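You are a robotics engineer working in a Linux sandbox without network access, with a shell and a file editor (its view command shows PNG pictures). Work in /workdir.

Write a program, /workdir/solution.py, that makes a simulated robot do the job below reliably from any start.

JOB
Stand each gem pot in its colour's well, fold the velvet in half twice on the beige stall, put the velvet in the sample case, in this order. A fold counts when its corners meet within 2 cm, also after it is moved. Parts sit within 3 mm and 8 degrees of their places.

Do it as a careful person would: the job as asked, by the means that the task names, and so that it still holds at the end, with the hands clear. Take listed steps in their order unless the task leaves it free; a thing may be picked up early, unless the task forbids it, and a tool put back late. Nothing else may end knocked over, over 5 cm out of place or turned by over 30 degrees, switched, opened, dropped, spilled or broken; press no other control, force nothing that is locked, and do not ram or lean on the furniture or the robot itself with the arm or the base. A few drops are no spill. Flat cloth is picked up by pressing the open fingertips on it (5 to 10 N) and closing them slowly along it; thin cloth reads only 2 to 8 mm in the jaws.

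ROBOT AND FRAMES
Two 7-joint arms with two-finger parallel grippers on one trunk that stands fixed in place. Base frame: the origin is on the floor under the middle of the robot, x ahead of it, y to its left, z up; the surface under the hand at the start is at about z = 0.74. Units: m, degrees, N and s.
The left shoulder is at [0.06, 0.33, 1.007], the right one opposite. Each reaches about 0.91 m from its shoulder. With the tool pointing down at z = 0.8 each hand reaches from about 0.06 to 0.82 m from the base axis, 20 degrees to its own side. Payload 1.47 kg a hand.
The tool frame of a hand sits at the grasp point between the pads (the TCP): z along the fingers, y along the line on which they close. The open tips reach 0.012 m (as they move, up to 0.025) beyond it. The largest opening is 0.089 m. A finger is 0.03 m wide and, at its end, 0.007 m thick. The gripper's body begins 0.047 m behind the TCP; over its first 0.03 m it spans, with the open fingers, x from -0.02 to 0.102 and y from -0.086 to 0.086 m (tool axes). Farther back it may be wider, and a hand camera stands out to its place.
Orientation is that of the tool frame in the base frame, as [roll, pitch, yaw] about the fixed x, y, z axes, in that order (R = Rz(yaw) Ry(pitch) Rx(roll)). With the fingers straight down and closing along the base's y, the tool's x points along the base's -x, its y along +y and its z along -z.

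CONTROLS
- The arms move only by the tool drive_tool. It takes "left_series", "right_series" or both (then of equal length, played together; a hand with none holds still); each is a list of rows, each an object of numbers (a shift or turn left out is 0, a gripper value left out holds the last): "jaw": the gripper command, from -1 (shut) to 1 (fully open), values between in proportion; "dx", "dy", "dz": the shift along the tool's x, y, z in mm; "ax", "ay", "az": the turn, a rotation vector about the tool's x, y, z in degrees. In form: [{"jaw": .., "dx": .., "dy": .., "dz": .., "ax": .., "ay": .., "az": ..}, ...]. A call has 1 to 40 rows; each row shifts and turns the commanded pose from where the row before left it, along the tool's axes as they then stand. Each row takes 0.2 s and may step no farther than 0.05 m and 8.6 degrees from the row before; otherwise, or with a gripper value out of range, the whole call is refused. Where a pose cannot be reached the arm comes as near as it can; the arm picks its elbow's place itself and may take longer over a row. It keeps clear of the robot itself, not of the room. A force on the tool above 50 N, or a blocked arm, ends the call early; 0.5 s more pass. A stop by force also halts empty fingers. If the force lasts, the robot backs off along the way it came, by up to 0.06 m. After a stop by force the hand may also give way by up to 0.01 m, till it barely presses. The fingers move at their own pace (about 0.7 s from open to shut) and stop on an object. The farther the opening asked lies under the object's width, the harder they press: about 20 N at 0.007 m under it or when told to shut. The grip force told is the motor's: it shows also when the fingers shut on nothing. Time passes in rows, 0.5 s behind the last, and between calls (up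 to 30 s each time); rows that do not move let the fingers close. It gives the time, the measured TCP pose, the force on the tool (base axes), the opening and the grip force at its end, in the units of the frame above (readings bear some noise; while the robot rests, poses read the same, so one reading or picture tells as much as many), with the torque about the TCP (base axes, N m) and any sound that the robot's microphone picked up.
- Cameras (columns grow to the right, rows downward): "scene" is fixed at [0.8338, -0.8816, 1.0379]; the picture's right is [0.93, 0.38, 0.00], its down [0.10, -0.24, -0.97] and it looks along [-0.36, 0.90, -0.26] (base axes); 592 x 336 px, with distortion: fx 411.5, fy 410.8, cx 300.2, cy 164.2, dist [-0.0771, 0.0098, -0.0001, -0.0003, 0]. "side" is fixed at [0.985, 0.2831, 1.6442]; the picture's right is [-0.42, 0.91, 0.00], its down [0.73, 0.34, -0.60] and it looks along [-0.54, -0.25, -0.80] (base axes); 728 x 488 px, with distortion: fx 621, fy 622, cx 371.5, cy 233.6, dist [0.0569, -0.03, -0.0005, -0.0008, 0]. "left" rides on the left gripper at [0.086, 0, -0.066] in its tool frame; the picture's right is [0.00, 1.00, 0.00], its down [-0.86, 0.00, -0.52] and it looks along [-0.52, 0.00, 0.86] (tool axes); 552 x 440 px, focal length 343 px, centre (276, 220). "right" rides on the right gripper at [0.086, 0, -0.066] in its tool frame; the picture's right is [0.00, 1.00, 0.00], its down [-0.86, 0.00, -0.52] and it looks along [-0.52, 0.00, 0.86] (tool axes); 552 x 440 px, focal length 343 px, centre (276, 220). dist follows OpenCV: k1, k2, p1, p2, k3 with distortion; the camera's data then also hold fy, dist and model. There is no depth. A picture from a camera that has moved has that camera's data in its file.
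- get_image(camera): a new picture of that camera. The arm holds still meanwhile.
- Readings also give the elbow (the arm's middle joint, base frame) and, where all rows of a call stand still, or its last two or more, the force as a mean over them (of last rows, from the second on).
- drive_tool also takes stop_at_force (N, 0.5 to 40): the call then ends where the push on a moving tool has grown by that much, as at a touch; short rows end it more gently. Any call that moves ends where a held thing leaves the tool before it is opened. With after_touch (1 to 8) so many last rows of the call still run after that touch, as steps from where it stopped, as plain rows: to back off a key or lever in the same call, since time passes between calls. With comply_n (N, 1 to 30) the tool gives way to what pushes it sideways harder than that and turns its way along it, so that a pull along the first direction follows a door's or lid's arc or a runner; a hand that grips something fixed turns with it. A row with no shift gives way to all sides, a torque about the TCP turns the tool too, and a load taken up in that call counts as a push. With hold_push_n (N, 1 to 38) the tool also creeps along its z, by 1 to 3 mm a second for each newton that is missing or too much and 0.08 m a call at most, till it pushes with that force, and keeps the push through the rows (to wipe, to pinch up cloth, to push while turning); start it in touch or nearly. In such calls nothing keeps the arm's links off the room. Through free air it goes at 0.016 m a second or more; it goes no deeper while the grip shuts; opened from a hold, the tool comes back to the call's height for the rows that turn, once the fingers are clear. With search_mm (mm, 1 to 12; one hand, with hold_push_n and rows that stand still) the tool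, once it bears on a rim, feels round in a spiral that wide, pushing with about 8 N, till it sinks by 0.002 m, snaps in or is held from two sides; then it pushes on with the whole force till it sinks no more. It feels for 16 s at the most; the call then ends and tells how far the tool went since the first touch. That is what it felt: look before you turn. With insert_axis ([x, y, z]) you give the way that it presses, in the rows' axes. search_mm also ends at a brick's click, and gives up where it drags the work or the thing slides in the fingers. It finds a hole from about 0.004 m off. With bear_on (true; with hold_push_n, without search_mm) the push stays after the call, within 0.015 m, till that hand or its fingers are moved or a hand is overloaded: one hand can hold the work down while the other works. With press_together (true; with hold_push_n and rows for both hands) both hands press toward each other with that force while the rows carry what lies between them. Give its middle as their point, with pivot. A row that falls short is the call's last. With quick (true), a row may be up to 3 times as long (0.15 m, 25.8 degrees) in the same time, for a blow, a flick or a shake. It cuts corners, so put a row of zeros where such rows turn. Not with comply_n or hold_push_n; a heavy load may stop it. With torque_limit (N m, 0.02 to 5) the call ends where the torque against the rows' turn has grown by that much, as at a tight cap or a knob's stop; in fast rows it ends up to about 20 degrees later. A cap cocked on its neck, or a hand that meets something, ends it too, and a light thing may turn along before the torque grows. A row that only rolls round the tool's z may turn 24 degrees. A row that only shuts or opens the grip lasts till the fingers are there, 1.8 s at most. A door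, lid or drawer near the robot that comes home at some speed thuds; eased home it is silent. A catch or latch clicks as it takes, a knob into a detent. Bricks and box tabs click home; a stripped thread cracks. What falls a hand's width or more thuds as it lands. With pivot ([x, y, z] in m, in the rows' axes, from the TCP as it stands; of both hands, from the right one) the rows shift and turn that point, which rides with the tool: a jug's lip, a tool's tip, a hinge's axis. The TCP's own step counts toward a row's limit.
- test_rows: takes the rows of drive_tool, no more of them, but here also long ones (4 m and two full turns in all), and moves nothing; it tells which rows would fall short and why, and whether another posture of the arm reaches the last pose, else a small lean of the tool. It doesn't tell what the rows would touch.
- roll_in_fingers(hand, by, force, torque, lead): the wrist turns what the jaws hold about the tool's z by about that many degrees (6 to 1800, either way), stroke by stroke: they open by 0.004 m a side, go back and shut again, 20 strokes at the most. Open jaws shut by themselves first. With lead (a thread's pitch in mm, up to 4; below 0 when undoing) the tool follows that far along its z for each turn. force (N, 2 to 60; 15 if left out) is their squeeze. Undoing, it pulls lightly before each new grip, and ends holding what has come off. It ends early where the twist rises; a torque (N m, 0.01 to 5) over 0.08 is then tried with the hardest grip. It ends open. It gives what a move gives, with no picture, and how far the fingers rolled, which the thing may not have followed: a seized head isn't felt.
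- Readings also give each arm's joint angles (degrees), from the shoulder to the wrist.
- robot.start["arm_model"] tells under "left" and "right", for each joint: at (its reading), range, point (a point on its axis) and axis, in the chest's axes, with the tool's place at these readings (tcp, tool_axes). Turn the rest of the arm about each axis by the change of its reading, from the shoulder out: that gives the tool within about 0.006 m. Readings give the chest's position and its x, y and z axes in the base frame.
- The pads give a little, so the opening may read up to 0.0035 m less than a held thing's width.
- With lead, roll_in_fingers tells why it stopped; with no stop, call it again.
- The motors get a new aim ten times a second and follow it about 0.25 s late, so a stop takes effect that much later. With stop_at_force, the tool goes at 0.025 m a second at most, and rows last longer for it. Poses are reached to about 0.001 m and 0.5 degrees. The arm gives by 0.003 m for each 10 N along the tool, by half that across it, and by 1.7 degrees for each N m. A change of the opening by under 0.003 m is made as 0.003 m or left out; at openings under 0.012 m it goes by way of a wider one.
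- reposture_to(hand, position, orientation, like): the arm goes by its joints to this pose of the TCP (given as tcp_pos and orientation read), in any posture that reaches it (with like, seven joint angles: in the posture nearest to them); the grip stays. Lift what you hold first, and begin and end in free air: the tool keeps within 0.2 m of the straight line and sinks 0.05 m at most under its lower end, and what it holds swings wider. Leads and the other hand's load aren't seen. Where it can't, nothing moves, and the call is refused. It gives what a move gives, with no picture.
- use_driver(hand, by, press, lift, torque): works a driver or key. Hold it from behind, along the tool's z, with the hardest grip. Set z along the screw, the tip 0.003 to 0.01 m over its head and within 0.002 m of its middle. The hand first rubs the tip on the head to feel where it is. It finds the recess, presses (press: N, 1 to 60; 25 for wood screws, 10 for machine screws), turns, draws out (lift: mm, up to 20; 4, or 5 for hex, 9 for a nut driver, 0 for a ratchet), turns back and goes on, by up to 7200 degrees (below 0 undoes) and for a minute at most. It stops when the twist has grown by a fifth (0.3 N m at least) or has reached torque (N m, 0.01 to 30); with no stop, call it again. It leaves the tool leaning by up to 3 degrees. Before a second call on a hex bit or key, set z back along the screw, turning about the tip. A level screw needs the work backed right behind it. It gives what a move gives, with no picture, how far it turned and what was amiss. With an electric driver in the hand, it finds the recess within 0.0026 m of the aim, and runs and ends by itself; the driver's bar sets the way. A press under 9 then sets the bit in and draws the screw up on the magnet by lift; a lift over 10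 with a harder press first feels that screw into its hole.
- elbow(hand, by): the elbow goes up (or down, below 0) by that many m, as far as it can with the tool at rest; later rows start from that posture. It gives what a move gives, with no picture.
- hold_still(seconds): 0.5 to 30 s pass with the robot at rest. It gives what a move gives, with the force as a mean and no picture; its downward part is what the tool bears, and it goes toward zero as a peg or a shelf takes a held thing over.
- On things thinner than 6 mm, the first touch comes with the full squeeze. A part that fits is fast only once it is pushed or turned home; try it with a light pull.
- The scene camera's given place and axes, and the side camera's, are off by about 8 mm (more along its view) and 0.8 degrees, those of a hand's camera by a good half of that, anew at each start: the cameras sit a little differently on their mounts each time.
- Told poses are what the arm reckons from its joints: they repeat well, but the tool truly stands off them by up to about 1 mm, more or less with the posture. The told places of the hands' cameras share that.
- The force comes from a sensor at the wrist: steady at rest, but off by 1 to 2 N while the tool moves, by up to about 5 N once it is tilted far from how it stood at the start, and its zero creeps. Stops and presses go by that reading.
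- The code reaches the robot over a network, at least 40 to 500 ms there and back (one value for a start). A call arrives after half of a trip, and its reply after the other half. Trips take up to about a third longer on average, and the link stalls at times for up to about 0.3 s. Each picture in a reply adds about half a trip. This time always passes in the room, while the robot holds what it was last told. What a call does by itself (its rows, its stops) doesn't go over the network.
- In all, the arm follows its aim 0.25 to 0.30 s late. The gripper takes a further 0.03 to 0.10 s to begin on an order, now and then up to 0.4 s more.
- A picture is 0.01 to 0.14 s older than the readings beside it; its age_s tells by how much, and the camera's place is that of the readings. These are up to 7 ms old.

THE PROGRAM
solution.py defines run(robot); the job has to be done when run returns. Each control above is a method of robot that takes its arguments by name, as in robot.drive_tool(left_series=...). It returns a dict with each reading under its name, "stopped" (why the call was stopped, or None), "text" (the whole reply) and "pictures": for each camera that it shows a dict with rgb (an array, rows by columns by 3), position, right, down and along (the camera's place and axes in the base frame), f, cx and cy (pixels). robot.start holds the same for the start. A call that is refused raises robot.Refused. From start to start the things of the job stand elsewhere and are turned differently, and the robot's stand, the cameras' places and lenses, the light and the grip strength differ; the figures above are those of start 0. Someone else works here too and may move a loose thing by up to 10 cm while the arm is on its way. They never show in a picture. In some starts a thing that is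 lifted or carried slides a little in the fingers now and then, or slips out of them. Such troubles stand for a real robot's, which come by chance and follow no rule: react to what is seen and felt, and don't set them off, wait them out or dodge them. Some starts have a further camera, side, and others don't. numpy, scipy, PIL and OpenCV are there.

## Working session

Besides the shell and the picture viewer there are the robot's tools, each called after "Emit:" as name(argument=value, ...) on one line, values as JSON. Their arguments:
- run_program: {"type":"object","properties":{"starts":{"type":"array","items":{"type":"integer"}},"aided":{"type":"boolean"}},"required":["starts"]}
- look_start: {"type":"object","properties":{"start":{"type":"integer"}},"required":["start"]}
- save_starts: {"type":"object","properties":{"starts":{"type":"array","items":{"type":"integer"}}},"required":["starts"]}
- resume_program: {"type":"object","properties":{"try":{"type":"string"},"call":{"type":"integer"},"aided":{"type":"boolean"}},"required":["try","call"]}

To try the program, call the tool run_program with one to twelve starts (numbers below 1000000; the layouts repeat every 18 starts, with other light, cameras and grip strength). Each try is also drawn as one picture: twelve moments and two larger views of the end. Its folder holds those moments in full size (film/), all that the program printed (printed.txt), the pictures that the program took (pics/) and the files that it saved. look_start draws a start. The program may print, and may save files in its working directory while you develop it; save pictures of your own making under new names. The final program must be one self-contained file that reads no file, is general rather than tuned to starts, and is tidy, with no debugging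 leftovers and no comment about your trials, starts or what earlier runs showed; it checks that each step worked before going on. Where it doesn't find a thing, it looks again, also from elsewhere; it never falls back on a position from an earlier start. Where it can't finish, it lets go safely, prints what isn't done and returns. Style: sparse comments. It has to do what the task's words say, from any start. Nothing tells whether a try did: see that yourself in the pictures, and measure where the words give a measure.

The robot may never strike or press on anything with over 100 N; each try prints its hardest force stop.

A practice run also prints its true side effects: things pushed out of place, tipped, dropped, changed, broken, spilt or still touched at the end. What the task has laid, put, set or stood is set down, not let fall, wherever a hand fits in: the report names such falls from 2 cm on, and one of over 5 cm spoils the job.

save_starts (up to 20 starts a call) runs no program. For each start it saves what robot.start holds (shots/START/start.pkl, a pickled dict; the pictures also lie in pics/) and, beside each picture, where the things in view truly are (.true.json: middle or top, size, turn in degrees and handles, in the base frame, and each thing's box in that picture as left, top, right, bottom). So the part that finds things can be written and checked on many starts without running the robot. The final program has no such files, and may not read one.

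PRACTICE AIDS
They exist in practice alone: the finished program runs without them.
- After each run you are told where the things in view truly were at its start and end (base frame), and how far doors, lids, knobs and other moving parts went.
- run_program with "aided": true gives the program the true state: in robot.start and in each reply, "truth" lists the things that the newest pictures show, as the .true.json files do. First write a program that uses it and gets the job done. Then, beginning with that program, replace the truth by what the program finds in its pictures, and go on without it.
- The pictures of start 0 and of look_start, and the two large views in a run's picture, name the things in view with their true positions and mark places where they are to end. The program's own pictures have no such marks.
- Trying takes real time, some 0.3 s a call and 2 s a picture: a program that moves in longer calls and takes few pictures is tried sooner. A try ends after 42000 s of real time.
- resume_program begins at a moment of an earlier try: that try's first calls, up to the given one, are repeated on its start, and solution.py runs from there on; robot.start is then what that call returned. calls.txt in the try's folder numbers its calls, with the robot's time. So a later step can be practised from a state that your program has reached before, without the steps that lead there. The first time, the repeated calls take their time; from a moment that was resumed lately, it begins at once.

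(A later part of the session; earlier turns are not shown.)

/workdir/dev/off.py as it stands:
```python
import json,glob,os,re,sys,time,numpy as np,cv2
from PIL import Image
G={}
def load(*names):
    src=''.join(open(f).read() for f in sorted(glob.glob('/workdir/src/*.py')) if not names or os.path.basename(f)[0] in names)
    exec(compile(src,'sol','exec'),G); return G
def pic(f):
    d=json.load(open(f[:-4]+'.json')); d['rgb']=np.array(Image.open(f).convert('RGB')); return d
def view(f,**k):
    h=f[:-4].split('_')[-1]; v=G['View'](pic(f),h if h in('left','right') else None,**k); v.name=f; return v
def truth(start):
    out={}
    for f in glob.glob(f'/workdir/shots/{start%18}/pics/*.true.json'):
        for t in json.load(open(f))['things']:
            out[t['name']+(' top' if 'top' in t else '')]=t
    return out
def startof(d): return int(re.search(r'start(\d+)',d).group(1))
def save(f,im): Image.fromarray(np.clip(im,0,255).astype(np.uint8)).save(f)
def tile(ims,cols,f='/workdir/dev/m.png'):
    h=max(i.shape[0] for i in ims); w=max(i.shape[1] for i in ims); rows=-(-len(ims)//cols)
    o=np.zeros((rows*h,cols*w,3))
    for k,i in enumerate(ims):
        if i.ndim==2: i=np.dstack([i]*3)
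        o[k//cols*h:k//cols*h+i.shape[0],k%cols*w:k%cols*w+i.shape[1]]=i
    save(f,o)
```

View /tmp/m.png

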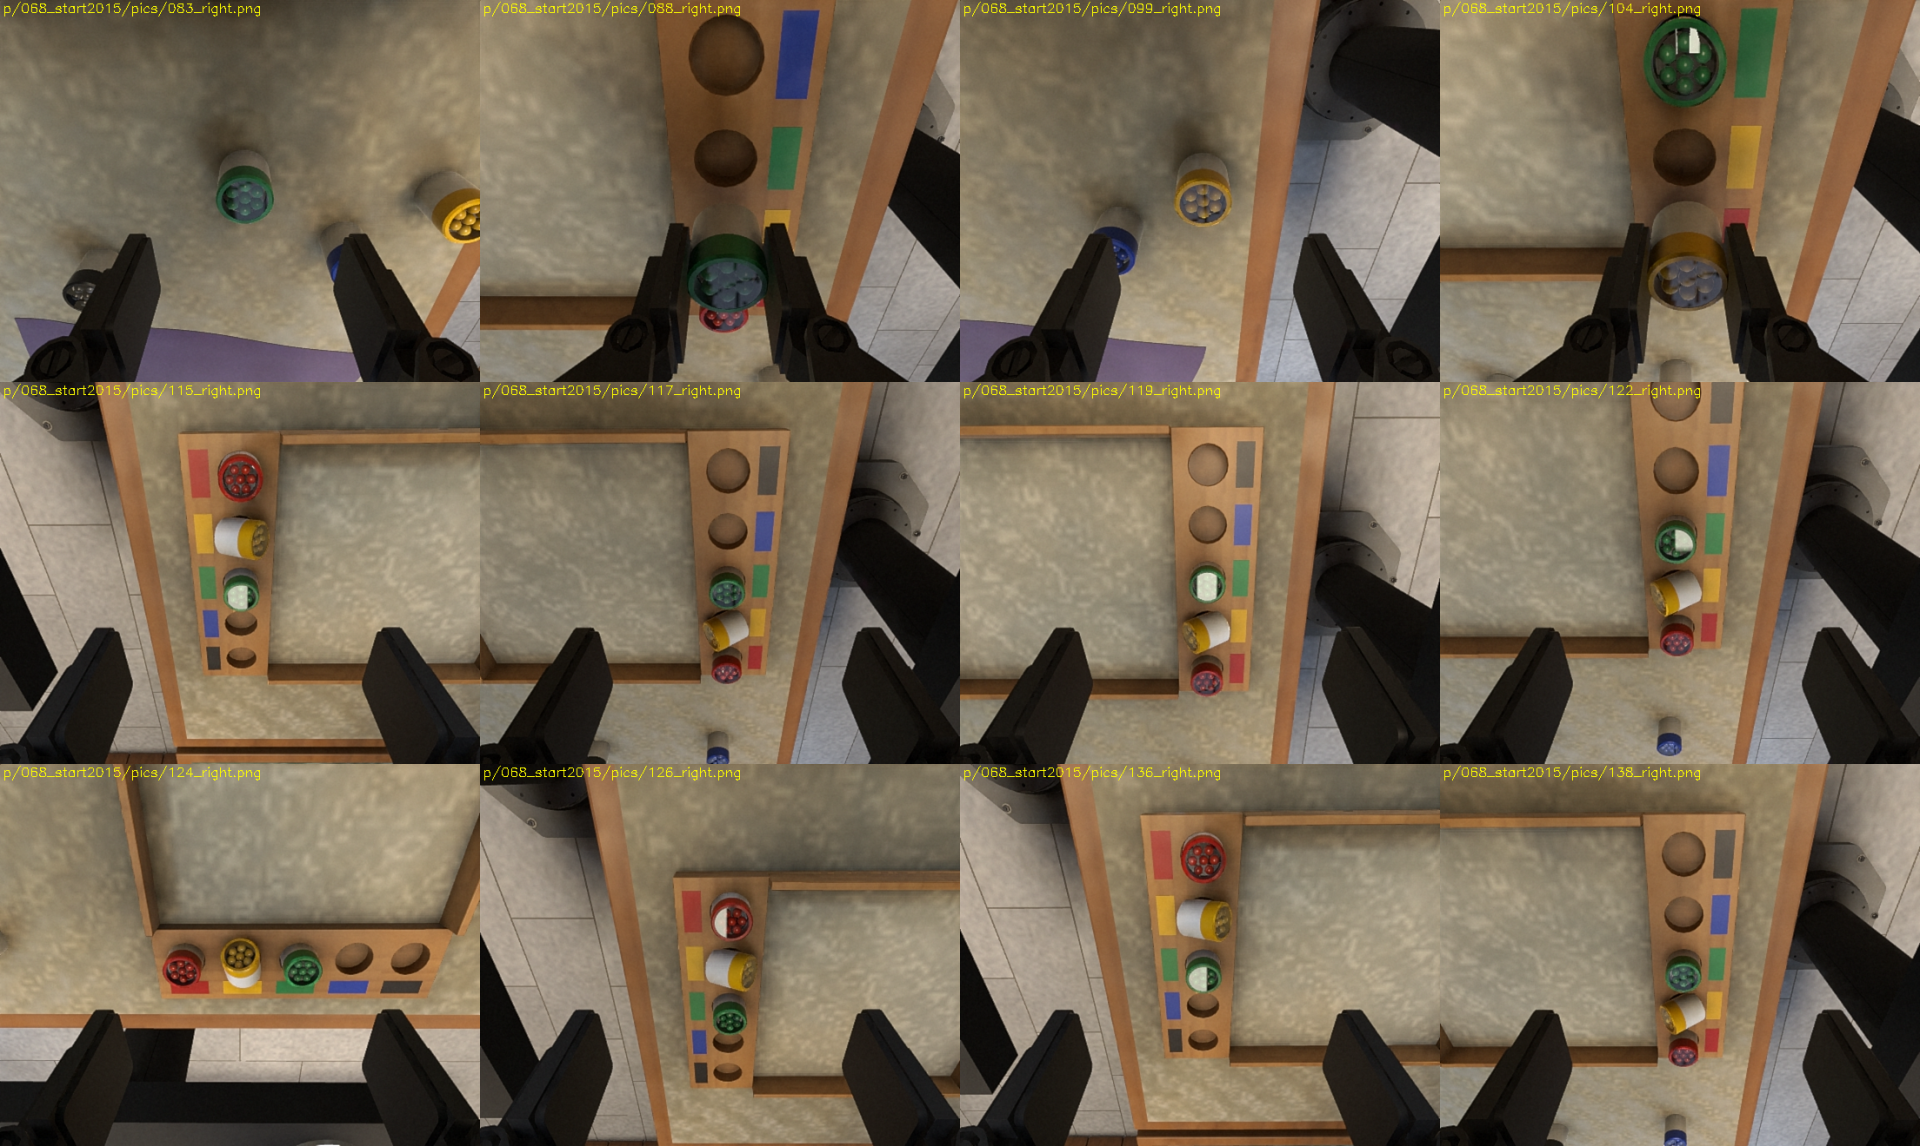

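Emit:
save_starts(starts=[5000,5001,5002,5003,5004,5005,5006,5007,5008,5009,5010,5011,5012,5013,5014,5015,5016,5017,5018,5019])

```text
shots/5000: start.pkl, pics/000_scene.true.json, pics/000_right.true.json, pics/000_left.true.json, pics/000_side.true.json
shots/5001: start.pkl, pics/000_scene.true.json, pics/000_right.true.json, pics/000_left.true.json, pics/000_side.true.json
shots/5002: start.pkl, pics/000_scene.true.json, pics/000_right.true.json, pics/000_left.true.json, pics/000_side.true.json
shots/5003: start.pkl, pics/000_scene.true.json, pics/000_right.true.json, pics/000_left.true.json, pics/000_side.true.json
shots/5004: start.pkl, pics/000_scene.true.json, pics/000_right.true.json, pics/000_left.true.json, pics/000_side.true.json
shots/5005: start.pkl, pics/000_scene.true.json, pics/000_right.true.json, pics/000_left.true.json, pics/000_side.true.json
shots/5006: start.pkl, pics/000_scene.true.json, pics/000_right.true.json, pics/000_left.true.json, pics/000_side.true.json
shots/5007: start.pkl, pics/000_scene.true.json, pics/000_right.true.json, pics/000_left.true.json, pics/000_side.true.json
shots/5008: start.pkl, pics/000_scene.true.json, pics/000_right.true.json, pics/000_left.true.json, pics/000_side.true.json
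shots/5009: start.pkl, pics/000_scene.true.json, pics/000_right.true.json, pics/000_left.true.json, pics/000_side.true.json
shots/5010: start.pkl, pics/000_scene.true.json, pics/000_right.true.json, pics/000_left.true.json, pics/000_side.true.json
shots/5011: start.pkl, pics/000_scene.true.json, pics/000_right.true.json, pics/000_left.true.json, pics/000_side.true.json
shots/5012: start.pkl, pics/000_scene.true.json, pics/000_right.true.json, pics/000_left.true.json, pics/000_side.true.json
shots/5013: start.pkl, pics/000_scene.true.json, pics/000_right.true.json, pics/000_left.true.json, pics/000_side.true.json
shots/5014: start.pkl, pics/000_scene.true.json, pics/000_right.true.json, pics/000_left.true.json, pics/000_side.true.json
shots/5015: start.pkl, pics/000_scene.true.json, pics/000_right.true.json, pics/000_left.true.json, pics/000_side.true.json
shots/5016: start.pkl, pics/000_scene.true.json, pics/000_right.true.json, pics/000_left.true.json, pics/000_side.true.json
shots/5017: start.pkl, pics/000_scene.true.json, pics/000_right.true.json, pics/000_left.true.json, pics/000_side.true.json
shots/5018: start.pkl, pics/000_scene.true.json, pics/000_right.true.json, pics/000_left.true.json, pics/000_side.true.json
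shots/5019: start.pkl, pics/000_scene.true.json, pics/000_right.true.json, pics/000_left.true.json, pics/000_side.true.json
```

```bash
cd /workdir; cat dev/rb.sh dev/res.py dev/b.sh; cat src/g_main.py; ls src dev; grep -n "def true_pot" -A40 src/*.py | head -90
```

```text
#!/bin/bash
# usage: rb.sh run_dir files
cd /workdir; r=$1; shift
(echo -n "MOUNTS = "; cat runs/$r/mounts.txt; echo; echo -n "RIMS = "; grep -m1 '^rims' runs/$r/notes.txt | grep -o '\[.*\]') > /tmp/m.py
dev/b.sh /tmp/m.py dev/res.py "$@"

def resumed(robot):
    rig = Rig(robot); rig.mounts = {h: np.array(m) for h, m in MOUNTS.items()}
    stall = Stall.__new__(Stall); stall.rig = rig; stall.views = []
    rig.state = {**rig.state, **robot.get_image(camera='scene')}
    stall.case = Case(true_well(rig, 2), thing(rig, 'sample case')['yaw'] + 90)
    stall.near, stall.end = Rim(stall.case.middle + (RIMS[0] / 1000, 0, 0), 180), Rim(stall.case.middle + (0, RIMS[1] / 1000, 0), 90)
    V = Velvet.__new__(Velvet); V.stall, V.rig, V.size, V.area, V.open_side = stall, rig, 0.319, 0.319 ** 2, 0
    return rig, stall, V
#!/bin/bash
# usage: b.sh [extra files]   (debug build)
cd /workdir; cat src/*.py dev/dbg.py "$@" > solution.py; python3 -m py_compile solution.py


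# ---------------------------------------------------------------- the job

def run(robot):
    rig = Rig(robot)
    todo = ['standing the gem pots in their wells', 'the first fold', 'the second fold', 'putting the velvet in the case']
    try:
        stall = Stall(rig)
        if not SKIP: Pots(stall).run()  #D
        #F Pots(stall).run()
        del todo[0]
        velvet = Velvet(stall)
        for step in (velvet.fold_once, velvet.fold_again, velvet.put_in_case):
            step()
            del todo[0]
    except (Trouble, robot.Refused) as why:
        print(f'Not done: {", ".join(todo)} ({why}).')
    rig.withdraw()
SKIP = False  #D
dev:
acr.pkl
b.sh
cl.py
cl.sh
crop.py
dbg.py
e1.py
e10.py
e11.py
e12.py
e13.py
e14.py
e15.py
e16.py
e17.py
e18.py
e19.py
e2.py
e20.py
e3.py
e4.py
e5.py
e6.py
e7.py
e8.py
e9.py
ed.py
final.py
final_059.py
final_068.py
hand.png
io_.py
k.py
l2.sh
last.sh
lib0.py
lib1.py
lint.py
m.png
mont.py
mounts.pkl
n.py
n.sh
notes.txt
off.py
p1.py
p2.py
r1.py
r10.py
r11.py
r2.py
r3.py
r4.py
r5.py
r6.py
r7.py
r8.py
r9.py
r_pots.py
rb.sh
res.py
side.png
skip.py
t.py
t_acr.py
t_acr2.py
t_bb.py
t_cal.py
t_case.py
t_col.py
t_edge.py
t_find.py
t_len.py
t_lid.py
t_m0.py
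t_pick.py
t_pick2.py
t_pick3.py
t_pot.py
t_reach.py
t_seat.py
t_slip.py
t_tint.py
t_tow.py
t_v.py
t_vel.py
v.sh
v1.py
v2.py
x1.py
x2.py
x3.py
x_dr.py
x_dr2.py
x_ref.py
x_set.py

src:
a_head.py
b_rig.py
c_view.py
d_find.py
e_pots.py
f_velvet.py
g_main.py
```

Emit:
save_starts(starts=[5020,5021,5022,5023,5024,5025,5026,5027,5028,5029,5030,5031,5032,5033,5034,5035,5036,5037,5038,5039])

```text
shots/5020: start.pkl, pics/000_scene.true.json, pics/000_right.true.json, pics/000_left.true.json, pics/000_side.true.json
shots/5021: start.pkl, pics/000_scene.true.json, pics/000_right.true.json, pics/000_left.true.json, pics/000_side.true.json
shots/5022: start.pkl, pics/000_scene.true.json, pics/000_right.true.json, pics/000_left.true.json, pics/000_side.true.json
shots/5023: start.pkl, pics/000_scene.true.json, pics/000_right.true.json, pics/000_left.true.json, pics/000_side.true.json
shots/5024: start.pkl, pics/000_scene.true.json, pics/000_right.true.json, pics/000_left.true.json, pics/000_side.true.json
shots/5025: start.pkl, pics/000_scene.true.json, pics/000_right.true.json, pics/000_left.true.json, pics/000_side.true.json
shots/5026: start.pkl, pics/000_scene.true.json, pics/000_right.true.json, pics/000_left.true.json, pics/000_side.true.json
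shots/5027: start.pkl, pics/000_scene.true.json, pics/000_right.true.json, pics/000_left.true.json, pics/000_side.true.json
shots/5028: start.pkl, pics/000_scene.true.json, pics/000_right.true.json, pics/000_left.true.json, pics/000_side.true.json
shots/5029: start.pkl, pics/000_scene.true.json, pics/000_right.true.json, pics/000_left.true.json, pics/000_side.true.json
shots/5030: start.pkl, pics/000_scene.true.json, pics/000_right.true.json, pics/000_left.true.json, pics/000_side.true.json
shots/5031: start.pkl, pics/000_scene.true.json, pics/000_right.true.json, pics/000_left.true.json, pics/000_side.true.json
shots/5032: start.pkl, pics/000_scene.true.json, pics/000_right.true.json, pics/000_left.true.json, pics/000_side.true.json
shots/5033: start.pkl, pics/000_scene.true.json, pics/000_right.true.json, pics/000_left.true.json, pics/000_side.true.json
shots/5034: start.pkl, pics/000_scene.true.json, pics/000_right.true.json, pics/000_left.true.json, pics/000_side.true.json
shots/5035: start.pkl, pics/000_scene.true.json, pics/000_right.true.json, pics/000_left.true.json, pics/000_side.true.json
shots/5036: start.pkl, pics/000_scene.true.json, pics/000_right.true.json, pics/000_left.true.json, pics/000_side.true.json
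shots/5037: start.pkl, pics/000_scene.true.json, pics/000_right.true.json, pics/000_left.true.json, pics/000_side.true.json
shots/5038: start.pkl, pics/000_scene.true.json, pics/000_right.true.json, pics/000_left.true.json, pics/000_side.true.json
shots/5039: start.pkl, pics/000_scene.true.json, pics/000_right.true.json, pics/000_left.true.json, pics/000_side.true.json
```

Emit:
save_starts(starts=[5040,5041,5042,5043,5044,5045,5046,5047,5048,5049,5050,5051,5052,5053,5054,5055,5056,5057,5058,5059])

```text
shots/5040: start.pkl, pics/000_scene.true.json, pics/000_right.true.json, pics/000_left.true.json, pics/000_side.true.json
shots/5041: start.pkl, pics/000_scene.true.json, pics/000_right.true.json, pics/000_left.true.json, pics/000_side.true.json
shots/5042: start.pkl, pics/000_scene.true.json, pics/000_right.true.json, pics/000_left.true.json, pics/000_side.true.json
shots/5043: start.pkl, pics/000_scene.true.json, pics/000_right.true.json, pics/000_left.true.json, pics/000_side.true.json
shots/5044: start.pkl, pics/000_scene.true.json, pics/000_right.true.json, pics/000_left.true.json, pics/000_side.true.json
shots/5045: start.pkl, pics/000_scene.true.json, pics/000_right.true.json, pics/000_left.true.json, pics/000_side.true.json
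shots/5046: start.pkl, pics/000_scene.true.json, pics/000_right.true.json, pics/000_left.true.json, pics/000_side.true.json
shots/5047: start.pkl, pics/000_scene.true.json, pics/000_right.true.json, pics/000_left.true.json, pics/000_side.true.json
shots/5048: start.pkl, pics/000_scene.true.json, pics/000_right.true.json, pics/000_left.true.json, pics/000_side.true.json
shots/5049: start.pkl, pics/000_scene.true.json, pics/000_right.true.json, pics/000_left.true.json, pics/000_side.true.json
shots/5050: start.pkl, pics/000_scene.true.json, pics/000_right.true.json, pics/000_left.true.json, pics/000_side.true.json
shots/5051: start.pkl, pics/000_scene.true.json, pics/000_right.true.json, pics/000_left.true.json, pics/000_side.true.json
shots/5052: start.pkl, pics/000_scene.true.json, pics/000_right.true.json, pics/000_left.true.json, pics/000_side.true.json
shots/5053: start.pkl, pics/000_scene.true.json, pics/000_right.true.json, pics/000_left.true.json, pics/000_side.true.json
shots/5054: start.pkl, pics/000_scene.true.json, pics/000_right.true.json, pics/000_left.true.json, pics/000_side.true.json
shots/5055: start.pkl, pics/000_scene.true.json, pics/000_right.true.json, pics/000_left.true.json, pics/000_side.true.json
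shots/5056: start.pkl, pics/000_scene.true.json, pics/000_right.true.json, pics/000_left.true.json, pics/000_side.true.json
shots/5057: start.pkl, pics/000_scene.true.json, pics/000_right.true.json, pics/000_left.true.json, pics/000_side.true.json
shots/5058: start.pkl, pics/000_scene.true.json, pics/000_right.true.json, pics/000_left.true.json, pics/000_side.true.json
shots/5059: start.pkl, pics/000_scene.true.json, pics/000_right.true.json, pics/000_left.true.json, pics/000_side.true.json
```

Emit:
save_starts(starts=[5060,5061,5062,5063,5064,5065,5066,5067,5068,5069,5070,5071,5072,5073,5074,5075,5076,5077,5078,5079])

```text
shots/5060: start.pkl, pics/000_scene.true.json, pics/000_right.true.json, pics/000_left.true.json, pics/000_side.true.json
shots/5061: start.pkl, pics/000_scene.true.json, pics/000_right.true.json, pics/000_left.true.json, pics/000_side.true.json
shots/5062: start.pkl, pics/000_scene.true.json, pics/000_right.true.json, pics/000_left.true.json, pics/000_side.true.json
shots/5063: start.pkl, pics/000_scene.true.json, pics/000_right.true.json, pics/000_left.true.json, pics/000_side.true.json
shots/5064: start.pkl, pics/000_scene.true.json, pics/000_right.true.json, pics/000_left.true.json, pics/000_side.true.json
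shots/5065: start.pkl, pics/000_scene.true.json, pics/000_right.true.json, pics/000_left.true.json, pics/000_side.true.json
shots/5066: start.pkl, pics/000_scene.true.json, pics/000_right.true.json, pics/000_left.true.json, pics/000_side.true.json
shots/5067: start.pkl, pics/000_scene.true.json, pics/000_right.true.json, pics/000_left.true.json, pics/000_side.true.json
shots/5068: start.pkl, pics/000_scene.true.json, pics/000_right.true.json, pics/000_left.true.json, pics/000_side.true.json
shots/5069: start.pkl, pics/000_scene.true.json, pics/000_right.true.json, pics/000_left.true.json, pics/000_side.true.json
shots/5070: start.pkl, pics/000_scene.true.json, pics/000_right.true.json, pics/000_left.true.json, pics/000_side.true.json
shots/5071: start.pkl, pics/000_scene.true.json, pics/000_right.true.json, pics/000_left.true.json, pics/000_side.true.json
shots/5072: start.pkl, pics/000_scene.true.json, pics/000_right.true.json, pics/000_left.true.json, pics/000_side.true.json
shots/5073: start.pkl, pics/000_scene.true.json, pics/000_right.true.json, pics/000_left.true.json, pics/000_side.true.json
shots/5074: start.pkl, pics/000_scene.true.json, pics/000_right.true.json, pics/000_left.true.json, pics/000_side.true.json
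shots/5075: start.pkl, pics/000_scene.true.json, pics/000_right.true.json, pics/000_left.true.json, pics/000_side.true.json
shots/5076: start.pkl, pics/000_scene.true.json, pics/000_right.true.json, pics/000_left.true.json, pics/000_side.true.json
shots/5077: start.pkl, pics/000_scene.true.json, pics/000_right.true.json, pics/000_left.true.json, pics/000_side.true.json
shots/5078: start.pkl, pics/000_scene.true.json, pics/000_right.true.json, pics/000_left.true.json, pics/000_side.true.json
shots/5079: start.pkl, pics/000_scene.true.json, pics/000_right.true.json, pics/000_left.true.json, pics/000_side.true.json
```

Emit:
save_starts(starts=[5080,5081,5082,5083,5084,5085,5086,5087,5088,5089,5090,5091,5092,5093,5094,5095,5096,5097,5098,2018])

```text
shots/5080: start.pkl, pics/000_scene.true.json, pics/000_right.true.json, pics/000_left.true.json, pics/000_side.true.json
shots/5081: start.pkl, pics/000_scene.true.json, pics/000_right.true.json, pics/000_left.true.json, pics/000_side.true.json
shots/5082: start.pkl, pics/000_scene.true.json, pics/000_right.true.json, pics/000_left.true.json, pics/000_side.true.json
shots/5083: start.pkl, pics/000_scene.true.json, pics/000_right.true.json, pics/000_left.true.json, pics/000_side.true.json
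shots/5084: start.pkl, pics/000_scene.true.json, pics/000_right.true.json, pics/000_left.true.json, pics/000_side.true.json
shots/5085: start.pkl, pics/000_scene.true.json, pics/000_right.true.json, pics/000_left.true.json, pics/000_side.true.json
shots/5086: start.pkl, pics/000_scene.true.json, pics/000_right.true.json, pics/000_left.true.json, pics/000_side.true.json
shots/5087: start.pkl, pics/000_scene.true.json, pics/000_right.true.json, pics/000_left.true.json, pics/000_side.true.json
shots/5088: start.pkl, pics/000_scene.true.json, pics/000_right.true.json, pics/000_left.true.json, pics/000_side.true.json
shots/5089: start.pkl, pics/000_scene.true.json, pics/000_right.true.json, pics/000_left.true.json, pics/000_side.true.json
shots/5090: start.pkl, pics/000_scene.true.json, pics/000_right.true.json, pics/000_left.true.json, pics/000_side.true.json
shots/5091: start.pkl, pics/000_scene.true.json, pics/000_right.true.json, pics/000_left.true.json, pics/000_side.true.json
shots/5092: start.pkl, pics/000_scene.true.json, pics/000_right.true.json, pics/000_left.true.json, pics/000_side.true.json
shots/5093: start.pkl, pics/000_scene.true.json, pics/000_right.true.json, pics/000_left.true.json, pics/000_side.true.json
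shots/5094: start.pkl, pics/000_scene.true.json, pics/000_right.true.json, pics/000_left.true.json, pics/000_side.true.json
shots/5095: start.pkl, pics/000_scene.true.json, pics/000_right.true.json, pics/000_left.true.json, pics/000_side.true.json
shots/5096: start.pkl, pics/000_scene.true.json, pics/000_right.true.json, pics/000_left.true.json, pics/000_side.true.json
shots/5097: start.pkl, pics/000_scene.true.json, pics/000_right.true.json, pics/000_left.true.json, pics/000_side.true.json
shots/5098: start.pkl, pics/000_scene.true.json, pics/000_right.true.json, pics/000_left.true.json, pics/000_side.true.json
shots/2018: start.pkl, pics/000_scene.true.json, pics/000_right.true.json, pics/000_left.true.json, pics/000_side.true.json
```

```bash
cd /workdir; cat dev/dbg.py; cat dev/t_find.py; cat dev/r_pots.py; cat src/f_velvet.py
```

```text
def mm(v, d=0):
    v = np.round(np.asarray(v) * 1000, d)
    return (v if d else v.astype(int)).tolist()
SEEN = {}
def thing(rig, name, key='centre'):
    for s in (rig.robot.start, rig.state):
        for t in s.get('truth', []):
            if key in t and (s is rig.state or t['name'] not in SEEN): SEEN[t['name']] = t
    return SEEN.get(name)
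def true_pot(rig, c):
    t = thing(rig, c + ' gem pot'); return np.array(t['centre']) if t else np.zeros(3)
def true_well(rig, k):
    t = thing(rig, 'sample case'); return np.array(t['centre']) + spin(t['yaw'] + 90).apply([-0.1113, (k - 2) * 0.047, 0]) if t else np.zeros(3)
def in_hand(rig, c, tag):
    t = thing(rig, c + ' gem pot'); p, R = rig.pose('right')
    print('  ', tag, t and (mm(R.inv().apply(t['centre'] - p)), t['tilt']), rig.width('right'), end='')
def tr(rig, tag=''):
    t = thing(rig, 'velvet')
    if not t: return
    c = np.array(t['own_corners']); d = lambda i, j: mm(np.linalg.norm(c[i] - c[j]))
    sp = max(d(i, j) for i, j in itertools.combinations(range(4), 2))
    if tag is not None: print('  T', tag, str(mm(c - [0, 0, .74])).replace(' ', ''), mm(t['top_z'] - .74), t['lies_open'], 'spread %d' % sp if sp < 100 else '')
    return c
def rel(rig, tag, d, line):
    c = tr(rig, None)
    if c is None: return
    sp = max(np.linalg.norm(c[i] - c[j]) for i, j in itertools.combinations(range(4), 2)); f = lambda x: str(mm(x)).replace(' ', '')
    if sp < 0.2: c = c - c.mean(0); print(' |', tag, 's' + f(c @ -d), 't' + f(c @ toward(line)), 'SP', mm(sp), end='')
    else: e = c[[3, 2]] - c[:2]; print(' |', tag, 'o' + f(e @ -d), 'l' + f(e @ toward(line)), end='')
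    if tag == 'free': print(' top', mm(thing(rig, 'velvet')['top_z'] - .74))
class Quick:
    """calibrates on the spot, for cloth-only tests"""
    def __init__(s, rig):
        s.rig = rig; c = tr(rig, None).mean(0); views = [View(rig.robot.start['pictures'][h], h) for h in HANDS]
        for hand, t in (('left', c + [0, .25, 0]), ('right', c + [0, -.3, 0])):
            for a in ((0, 0, 0.21), (90 * SIDE[hand], 15, 0.36)): views += rig.look(hand, t, *a)
        k = Case(true_well(rig, 2), 0)
        rig.mounts, sup = fit_mounts(views, c, lambda p: k.clearance(p) < 0.03)
        open('mounts.txt', 'w').write(repr({h: m.tolist() for h, m in rig.mounts.items()}))
def variant(robot, **options):
    rng = np.random.default_rng(int(robot.start['pictures']['scene']['rgb'].sum()))
    v = {k: o[rng.integers(len(o))] for k, o in options.items()}; print(v); return v
def fold_one(rig, V, way, rot, lean=30):
    A, B, C, D = tr(rig, None); mid = at((A + C) / 2); line = heading(A - B)
    for h, (p, R) in pair(mid, 0.12, line, 0.13).items(): rig.travel(h, p, R)
    o = V.measure(mid, line, 0.13)
    l, r = (o.border(np.mean(o.side(a), 0), a) for a in (line, line + 180)); line = heading(l - r); half = gap(l, r) / 2 - 0.016
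    V.pinch(opened(pair((l + r) / 2, 0, line, half, width=0.04), 0.04))
    c = np.array([0.54 if way < 0 else 0.42, 0.17, 0]); end = 95
    V.lay((l + r) / 2, line, c, end, half, 0, way, lean)
    o = V.measure(c, end, 0.13)
    rig.park('right')
    c2 = np.array([0.50, 0.12, 0])
    V.slide('left', o.middle, end - 90, c2, 90 * rot)
    for h, (p, R) in pair(c2, 0.12, end, 0.09).items(): rig.travel(h, p, R)
    return c2, end

import builtins
def print(*a, **k):
    builtins.print(*a, **k, file=open('notes.txt', 'a'))
    if a and str(a[0]).startswith('Not done'): builtins.print(*a)
def pot_error(rig, c, pot, snapped, share):
    t = thing(rig, c + ' gem pot')
    print('  fit', c, mm(pot.middle), 'tilt', round(pot.tilt), 'to', round(heading(pot.axis)), 'share', round(share, 2), *(['| err', mm(pot.middle - t['centre']), mm(snapped.middle - t['centre']), 'true tilt', t['tilt'], 'yaw', t['yaw']] if t else []))
from off import *
globals().update(load('a','c','d'))
import pickle
M=pickle.load(open('mounts.pkl','rb'))
for s in range(18):
    T=truth(s); W=np.array(T['sample case']['centre'])-[0.1113,0,0]; o=[]
    for cams in (['scene'],['scene','left','right']):
        t=time.time(); sc,c=find_case([view(f'/workdir/shots/{s}/pics/000_{k}.png') for k in cams]); o+=[round(sc,2),np.round((c.middle-W)[:2]*1000),c.yaw]
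    print(s,*o,'%.1f'%(time.time()-t))
for d in sorted(glob.glob('/workdir/runs/020_*')):
    s=startof(d); T=truth(s); W=np.array(T['sample case']['centre'])-[0.1113,0,0]
    V=[view(f,mount=M[s]['right']) for f in sorted(glob.glob(d+'/pics/*right.png'))]
    o=[]
    for v in V:
        c=fit_case(v,Case(W+[0.008,-0.012,0],3)); o.append(c and (*np.round((c.middle-W)[:2]*1000,1).tolist(),round(float(c.yaw),1)))
    print(s,o,list(map(int,read_tags(V,Case(W,0)).values())))
    c=Case(W,0)
    for k in COLOURS:
        P=np.array(T[k+' gem pot']['centre'])
        p,sc=spot_lid(V[1:5],k,Grid(c.point(0.2,0.2),(0.28,0.4),0.002),0.768,lambda P:c.clearance(P)>0.008)
        print('  ',k,np.round((p-P)[:2]*1000,1),round(sc,2),[(*np.round((q-P)[:2]*1000,1).tolist(),round(f,1)) for q,f in (fit_lid(v,k,at(p,.7735)) for v in V[1:5]) if f>0])
def run(robot):
    rig = Rig(robot); stall = Stall(rig); Pots(stall).run()


# ---------------------------------------------------------------- the velvet

def pair(middle, height, line, half, lean=0., width=0.):
    """Both hands on a line, the left one ahead, closing across it; lean tips the fingers to its right."""
    poses = {}
    for hand, side in SIDE.items():
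        R = pointing(line + 90 - 90 * side, lean, line - 90)
        poses[hand] = by_tips(at(middle, TABLE + height) + side * half * toward(line), R, width), R, width
    return poses


def under(p, height, way, lean, width=0.):
    """A hand that leans along way, with its lower fingertip at this height over p."""
    R = pointing(way + 90, lean, way)
    across = R.apply([0, 1, 0])
    return by_tips(at(p, TABLE + height) + np.sign(across[2]) * across * width / 2, R, width), R, width


class Velvet:
    """The first fold is pinched up along its crease. After that the velvet is only taken by its faces,
    where it hangs over the stall's end, so that its layers cannot shift."""

    HAND = 'left'
    AJAR, OUTSIDE = 0.06, 0.009

    def __init__(self, stall):
        self.stall, self.rig = stall, stall.rig
        self.rig.park('right')
        seen = find_velvet(stall.views, Grid(stall.spot(0.3, 0.4), (0.3, 0.4), 0.003))
        self.outline = self.locate(seen.middle if seen else stall.spot(0.25, 0.35), 0.44)
        self.size, self.area = self.outline.sides.mean(), self.outline.area

    def locate(self, guess, distance, hand=HAND):
        """Looks for the velvet where it should be, then all over the stall."""
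        for target in [guess] + [self.stall.spot(x, y) for y in (0.25, 0.6, 0.9) for x in (0.15, 0.4)]:
            views = []
            for yaw in (0, -50, 50):
                views += self.rig.look(hand, target - 0.155 * distance * toward(yaw), yaw, 25, distance)
                outline = find_velvet(views, Grid(target, 0.32, 0.001))
                if outline is None:
                    break
                if outline.whole:
                    self.outline = outline
                    return outline
                target = outline.middle
            distance = 0.4
        raise Trouble('the velvet was not found')

    def check_held(self, hands):
        if not all(map(self.rig.holds, hands)):
            raise Trouble('the velvet slipped from the fingers')

    def press(self, poses, force):
        """Sets the open fingertips down and shares the load evenly between the two of each hand."""
        rig = self.rig
        above = {h: (p + 0.016 * UP, R) for h, (p, R, _) in poses.items()}
        rig.follow([{h: (p + 0.046 * UP, R, w) for h, (p, R, w) in poses.items()}, above, above], step=0.03)
        rig.trim(above, 0.001)
        idle = {h: rig.load(h) for h in poses}
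        rig.follow([{h: (p + 0.003 * UP, R) for h, (p, R, _) in poses.items()}], step=0.006)
        rolls = dict.fromkeys(poses, 0.)
        for _ in range(4):
            rig.drive({h: [rig.row(turn=(rolls[h] / 2, 0, 0))] * 2 + [rig.row()] * 4 for h in poses}, hold_push_n=force)
            for h, (_, R, w) in poses.items():
                uneven = (rig.load(h) - idle[h])[1] @ R.apply([1, 0, 0]) / (force * (w / 2 + 0.003))
                rolls[h] = 0.8 * np.clip(uneven, -1, 1) * (abs(uneven) > 0.45)
            if not any(rolls.values()):
                break

    def ease_off(self, hands):
        self.rig.drive({h: [self.rig.row((0, 0, -0.004))] * 2 + [self.rig.row()] * 2 for h in hands})
        self.rig.aim.update({h: self.rig.pose(h) for h in hands})

    def slide(self, spot, yaw, goal, turn, hand=HAND):
        """Draws the velvet over the felt under the open fingertips, and looks where it lies then."""
        rig, width, R, middle = self.rig, 0.08, pointing(yaw), self.outline.middle
        if not rig.travel(hand, at(spot, rig.HIGH), R):
            raise Trouble('the velvet is out of reach')
        if self.outline.shown(rig.picture(hand)):
            self.press({hand: (by_tips(at(spot, self.stall.case.height(spot)), R, width), R, width)}, 6)
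            p, R = rig.aim[hand]
            rig.move(hand, *[(p + t * at(goal - spot), spin(t * turn) * R) for t in (0.5, 1)], step=0.01, turn=2, hold_push_n=6)
            self.ease_off([hand])
            middle = goal + spin(turn).apply(middle - spot)
        else: print('   NOT SHOWN')  #D
        self.locate(middle, 0.1 + np.sqrt(self.outline.area), hand)

    def pinch_crease(self, place):
        """Pinches up the velvet's middle line at both ends; gives its middle, direction and half length."""
        rig, width = self.rig, 0.04
        for _ in range(5):
            o = self.outline
            hover = pair(o.middle, 0.17, o.yaw + 90, 0.145, width=OPEN)
            if abs(o.yaw) > 25 or not all(rig.reaches(h, p + 0.01 * UP, R) for h, (p, R, _) in hover.items()):
                rig.park('right')
                goal = place + 0.04 * toward(0)
                lead = 0.06 * unit(goal - o.middle)
                self.slide(o.middle + lead, 0, goal + spin(-o.yaw).apply(lead), -o.yaw)
                continue
            if not all(rig.travel(h, *hover[h]) for h in HANDS):
                continue
            o = find_velvet([rig.picture(h) for h in HANDS], Grid(o.middle, 0.3, 0.001))
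            if o: print('  open', mm(o.sides), mm(o.middle - self.outline.middle), round(o.yaw - self.outline.yaw, 1))  #D
            if o and gap(o.middle, self.outline.middle) < 0.01 and np.ptp(o.sides) < 0.025:
                line = heading(sum(o.side(0)) - sum(o.side(180))) + 90
                left, right = o.border(o.middle, line), o.border(o.middle, line + 180)
                middle, half = (left + right) / 2, gap(left, right) / 2 - 0.016
                self.press(pair(middle, 0, line, half, width=width), 8)
                closing = [rig.row(width=w) for w in (*np.linspace(width, 0, 8), 0, 0)]
                rig.drive(dict.fromkeys(HANDS, closing), hold_push_n=8)
                self.ease_off(HANDS)
                print('  widths', [mm(rig.width(h), 1) for h in HANDS], end='')  #D
                if all(map(rig.holds, HANDS)):
                    return middle, line, half
                rig.drive(dict.fromkeys(HANDS, closing[::-1]), hold_push_n=4)
                self.ease_off(HANDS)
            rig.park('right')
            self.locate(self.outline.middle, 0.44)
        raise Trouble('the velvet could not be pinched up')

    def fold_once(self):
        """Lifts the crease till both halves hang from it, then draws them out flat toward the robot."""
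        rig, stall, end = self.rig, self.stall, 95
        place = np.array([max(0.53, stall.spot(0.14, 0.4)[0]), max(0.17, stall.case.point(0.14, 0.37)[1]), 0])
        start, line, half = self.pinch_crease(place)
        away, hanging = toward(end - 90), self.size / 2 - 0.02
        last = place - (self.size / 4 - 0.02) * away
        first = last + (hanging + 0.04) * away
        rig.follow([pair(start + t * (first - start), hanging + 0.025, line + t * (end - line), half, 15 * t)
                    for t in (*np.linspace(0, 1, 6), 1, 1)], step=0.02, turn=5)
        self.check_held(HANDS)
        rig.follow([pair(first - 0.02 * away, hanging - 0.008, end, half, 15),
                    pair(first - 0.05 * away, hanging - 0.02, end, half, 15),
                    pair(last, 0.012, end, half, 30)], step=0.013)
        rig.follow([pair(last, 0.012 + w / 4, end, half, 30, w) for w in (0.013, 0.013, 0.025, 0.04)]
                   + [pair(last - 0.04 * away, 0.06, end, half, 30, 0.04)], step=0.015)
        rel(rig, 'free', -away, end)  #D
        rig.park('right')
        self.check_fold(self.locate(place, 0.33), 1)

    def check_fold(self, outline, folds):
        """Layers that lie 2 cm apart make the outline larger than this."""
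        short, long = np.sort([outline.sides[::2].max(), outline.sides[1::2].max()])
        print('  fold', folds, mm(outline.sides), mm(self.size), round(outline.area / self.area * 2 ** folds, 2))  #D
        excess = outline.area / self.area * 2 ** folds - 1
        if short > self.size / 2 + 0.012 or long > self.size / folds + 0.02 or abs(excess) > 0.15:
            raise Trouble("the velvet's corners do not meet")

    def scooping(self, p, way, slant):
        """The poses that take the lower finger down past the overhang, in under it and up, and those that close on it."""
        rim = self.stall.end
        clear = 0.004 + 0.015 * abs(np.tan(np.radians(way - rim.way)))
        path = ((0.02, 0.13, -25), (clear + 0.032, 0.02, -8), (clear + 0.032, -0.033, -5), (clear, -0.035, 0), (clear, -0.035, 0),
                (0.014, -0.024, 0), (0.016, -0.011, 0), (self.OUTSIDE, 0.004, 0), (self.OUTSIDE, 0.004, 0))

        def pose(out, height, lean, width=self.AJAR):
            return under(rim.crossing(p, way) - out * toward(way), height, way, slant + lean, width)

        return [pose(*step) for step in path], [pose(*path[-1], w) for w in (*np.linspace(self.AJAR, 0, 14), 0, 0)]

    def stance(self, station):
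        """The way and the slant to scoop with: as square to the stall's end and as flat as the arm allows."""
        rim = self.stall.end
        for turn, slant in [(0, 55), (0, 50)] + [(turn, 45) for turn in range(0, 41, 5)]:
            poses, closing = self.scooping(station, rim.way - 180 + turn, slant)
            if all(self.rig.reaches(self.HAND, p + 0.008 * rim.out, R) for p, R, _ in poses + closing[-1:]):
                return rim.way - 180 + turn, slant
        raise Trouble("the stall's end is out of reach")

    def hang_over(self, goal, way):
        """Slides the velvet's left side out over the stall's end; gives where and which way to take it."""
        o = self.outline

        def grip_line():
            normal = way + 180 + wrap(o.yaw - way, 90)
            corner, other = o.side(normal)
            return corner + (self.size / 4 + 0.007) * unit(other - corner), normal

        def flanks():
            return sum(gap(*o.side(way + turn)) for turn in (90, -90))

        p, facing = grip_line()
        depth = gap(o.border(p, facing), o.border(p, facing + 180))
        flat = flanks()
        for attempt in range(8):
            grip = o.border(p, facing + 180) + depth * toward(facing)
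            turn = wrap(way + 180 - facing)
            if attempt: print('  over', mm(grip - goal)[:2], round(turn, 1), 'short', mm(flat - flanks()), end='')  #D
            rucked = attempt < 4 and flanks() < flat - 0.024
            if rucked:
                spot = o.middle - (depth / 2 - 0.07) * toward(facing)
                self.slide(spot, facing - 90, spot - 0.06 * toward(facing), 0)
            elif abs((grip - goal) @ self.stall.end.out) > 0.005 or gap(grip, goal) > 0.012 or abs(turn) > 4:
                spot = o.middle + 0.015 * toward(facing - 90) + (depth - self.size / 2) / 4 * toward(facing)
                self.slide(spot, facing - 90, goal + spin(turn).apply(spot - grip), turn)
            else:
                return grip, way - turn
            o = self.outline
            p, facing = grip_line()
        raise Trouble("the velvet could not be slid to the stall's end")

    def take(self, poses, closing, thickness):
        """Takes the overhanging edge by its faces; backs out if the jaws don't hold all its layers."""
        rig, hand = self.rig, self.HAND
        if not rig.travel(hand, *poses[0]) or rig.move(hand, poses[1], step=0.02):
            return False
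        if not rig.move(hand, *poses[2:], step=0.005, stop_at_force=10):
            rig.move(hand, *closing)
            print(' took', mm(rig.width(hand), 1), rig.state[hand + '_grasp_force'], end=''); rig.picture(hand)  #D
            if rig.holds(hand) and rig.width(hand) > thickness:
                return True
            rig.grip([hand], 0.03)
        p, R = rig.aim[hand]
        rig.move(hand, (p + 0.03 * self.stall.end.out, R), poses[1], poses[0], step=0.01)
        return False

    def fetch(self, overhang, thickness):
        """Takes the middle of the velvet's left side; gives the fingertips' place and way."""
        station = self.stall.spot(0.022 + self.size / 4, 0)
        way, slant = self.stance(station)
        print('  slant', slant, end='')  #D
        for _ in range(3):
            grip, taken = self.hang_over(station - overhang * toward(way), way)
            if self.take(*self.scooping(grip, taken, slant), thickness):
                return self.stall.end.crossing(grip, taken) - self.OUTSIDE * toward(taken), taken
            self.locate(self.outline.middle, 0.33)
            self.slide(self.outline.middle, way + 90, self.outline.middle + 0.06 * toward(way), 0)
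        raise Trouble("the velvet's edge could not be taken")

    def fold_again(self):
        """Takes one end and drapes it onto the other, mirroring its loose corners onto theirs."""
        rig, hand = self.rig, self.HAND
        free, crease = (np.subtract(*self.outline.side(way)) for way in (0, 180))
        start, taken = self.fetch(0.026, 0.0018)
        free = spin(heading(np.subtract(*self.outline.side(taken - 90))) - heading(crease)).apply(free)
        resting, across = self.outline.side(taken + 90)[0], unit(free)
        moving = resting - free
        T = tr(rig, None); print(' true', mm(T[:, :2] - start[:2]), 'mov', mm(moving - start)[:2], 'rest', mm(resting - start)[:2], 'taken', round(taken, 1), 'across', round(heading(across), 1))  #D
        end = start + ((resting + moving - 2 * start) @ across - 0.007) * across + 0.002 * toward(taken - 90)
        way = taken + 2 * wrap(heading(across) - taken)
        # The hand leans ahead to the last: the bend at its tips keeps the loose corners from drooping.
        rig.move(hand, under((start + end) / 2, 0.36 * self.size, heading(across), 33), under(end, 0.022, way, 27),
                 *[under(end, 0.014, way, -50)] * 2, step=0.013, turn=5)
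        self.check_held([hand])
        rig.move(hand, *[under(end, 0.014, way, -50, w) for w in (0.013, 0.013, 0.02)],
                 under(end + 0.045 * across, 0.03, way, -50, 0.02), step=0.013)
        rig.rise(hand)
        rel(rig, 'free', -across, way + 90)  #D
        self.check_fold(self.locate(end - 0.06 * across, 0.26), 2)

    def swing_round(self, tips, way):
        """Turns the held packet flat on the felt, as a cart is turned, till it trails toward the case."""
        axle, poses = tips + 0.08 * toward(way), []
        ways = np.linspace(way, self.stall.case.yaw - 270, 20)
        for way, radius in zip(ways, np.interp(ways, (-270, -180, -130, -90), (0.1, 0.08, 0.01, 0))):
            poses.append(under(axle - 0.072 * toward(way), 0.025, way, 20))
            axle = axle - radius * np.radians(ways[0] - ways[1]) * toward(way)
        self.rig.move(self.HAND, *poses, step=0.01, turn=4)

    def towing(self):
        """The poses that draw the packet over the case's wall into the bay, and those that let go of it."""
        case = self.stall.case
        for lean, turn, x, end in ((30, 0, 0.143, -0.028), (40, 0, 0.138, -0.022), (50, 0, 0.135, -0.016), (54, 3, 0.132, -0.013),
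                                   (54, 7, 0.13, -0.012), (54, 11, 0.131, -0.012), (56, 16, 0.134, -0.014), (60, 25, 0.14, -0.018)):
            path = [(0.33, 0.035, 0, 0), (0.16, 0.06, 0.5, 0), (0.05, 0.06, 0.85, 0)]
            path += [(end + width / 5, 0.035, 1, width) for width in (0, 0, 0.02, 0.02, 0.035)]
            path += [(end + 0.007, 0.065, 1, 0.035), (end + 0.03, 0.1, 1, 0.035)]
            poses = [under(case.point(x, y), height, case.yaw + 90 + share * turn, -share * lean, width)
                     for y, height, share, width in path]
            if all(self.rig.reaches(self.HAND, p, R) for p, R, _ in poses):
                print(' tow', lean, turn, end='')  #D
                return poses[:5], poses[5:]
        raise Trouble('the case is out of reach')

    def put_in_case(self):
        """Takes the packet by its stiff second crease and tows it, since its layers would part if it hung free."""
        rig, hand, stall = self.rig, self.HAND, self.stall
        stall.watch_case()
        ready = self.towing()[0][0]
        self.swing_round(*self.fetch(0.032, 0.0026))
        rig.move(hand, ready, step=0.02, turn=5)
        rel(rig, 'near', toward(90), 180); print()  #D
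        stall.watch_case()
        poses, leaving = self.towing()
        self.check_held([hand])
        rig.move(hand, *poses, step=0.013, turn=5)
        rig.picture('right')  #D
        rig.move(hand, *leaving, step=0.01)
        rig.park(hand)
        self.settle()

    def settle(self):
        """Squares the packet in the bay's middle, clear of the walls."""
        self.stall.watch_case()
        case = self.stall.case
        self.locate(case.bay(), 0.3, 'right')
        for _ in range(2):
            o = self.outline
            off, turn = case.off_bay(o.middle), wrap(case.yaw - o.yaw, 90)
            rel(self.rig, 'free', toward(90), 180); print('  in bay', mm((case.own(o.edge) - case.own(case.bay())).max(0)[:2]), mm((case.own(o.edge) - case.own(case.bay())).min(0)[:2]))  #D
            if off < 0.06 and (off > 0.003 or abs(turn) > 4):
                self.slide(o.middle, o.yaw, case.bay(), turn, 'right')
        self.check_fold(self.outline, 2)
        if case.off_bay(self.outline.edge).max() > 0.116:
            raise Trouble('the velvet does not lie wholly in the case')
```

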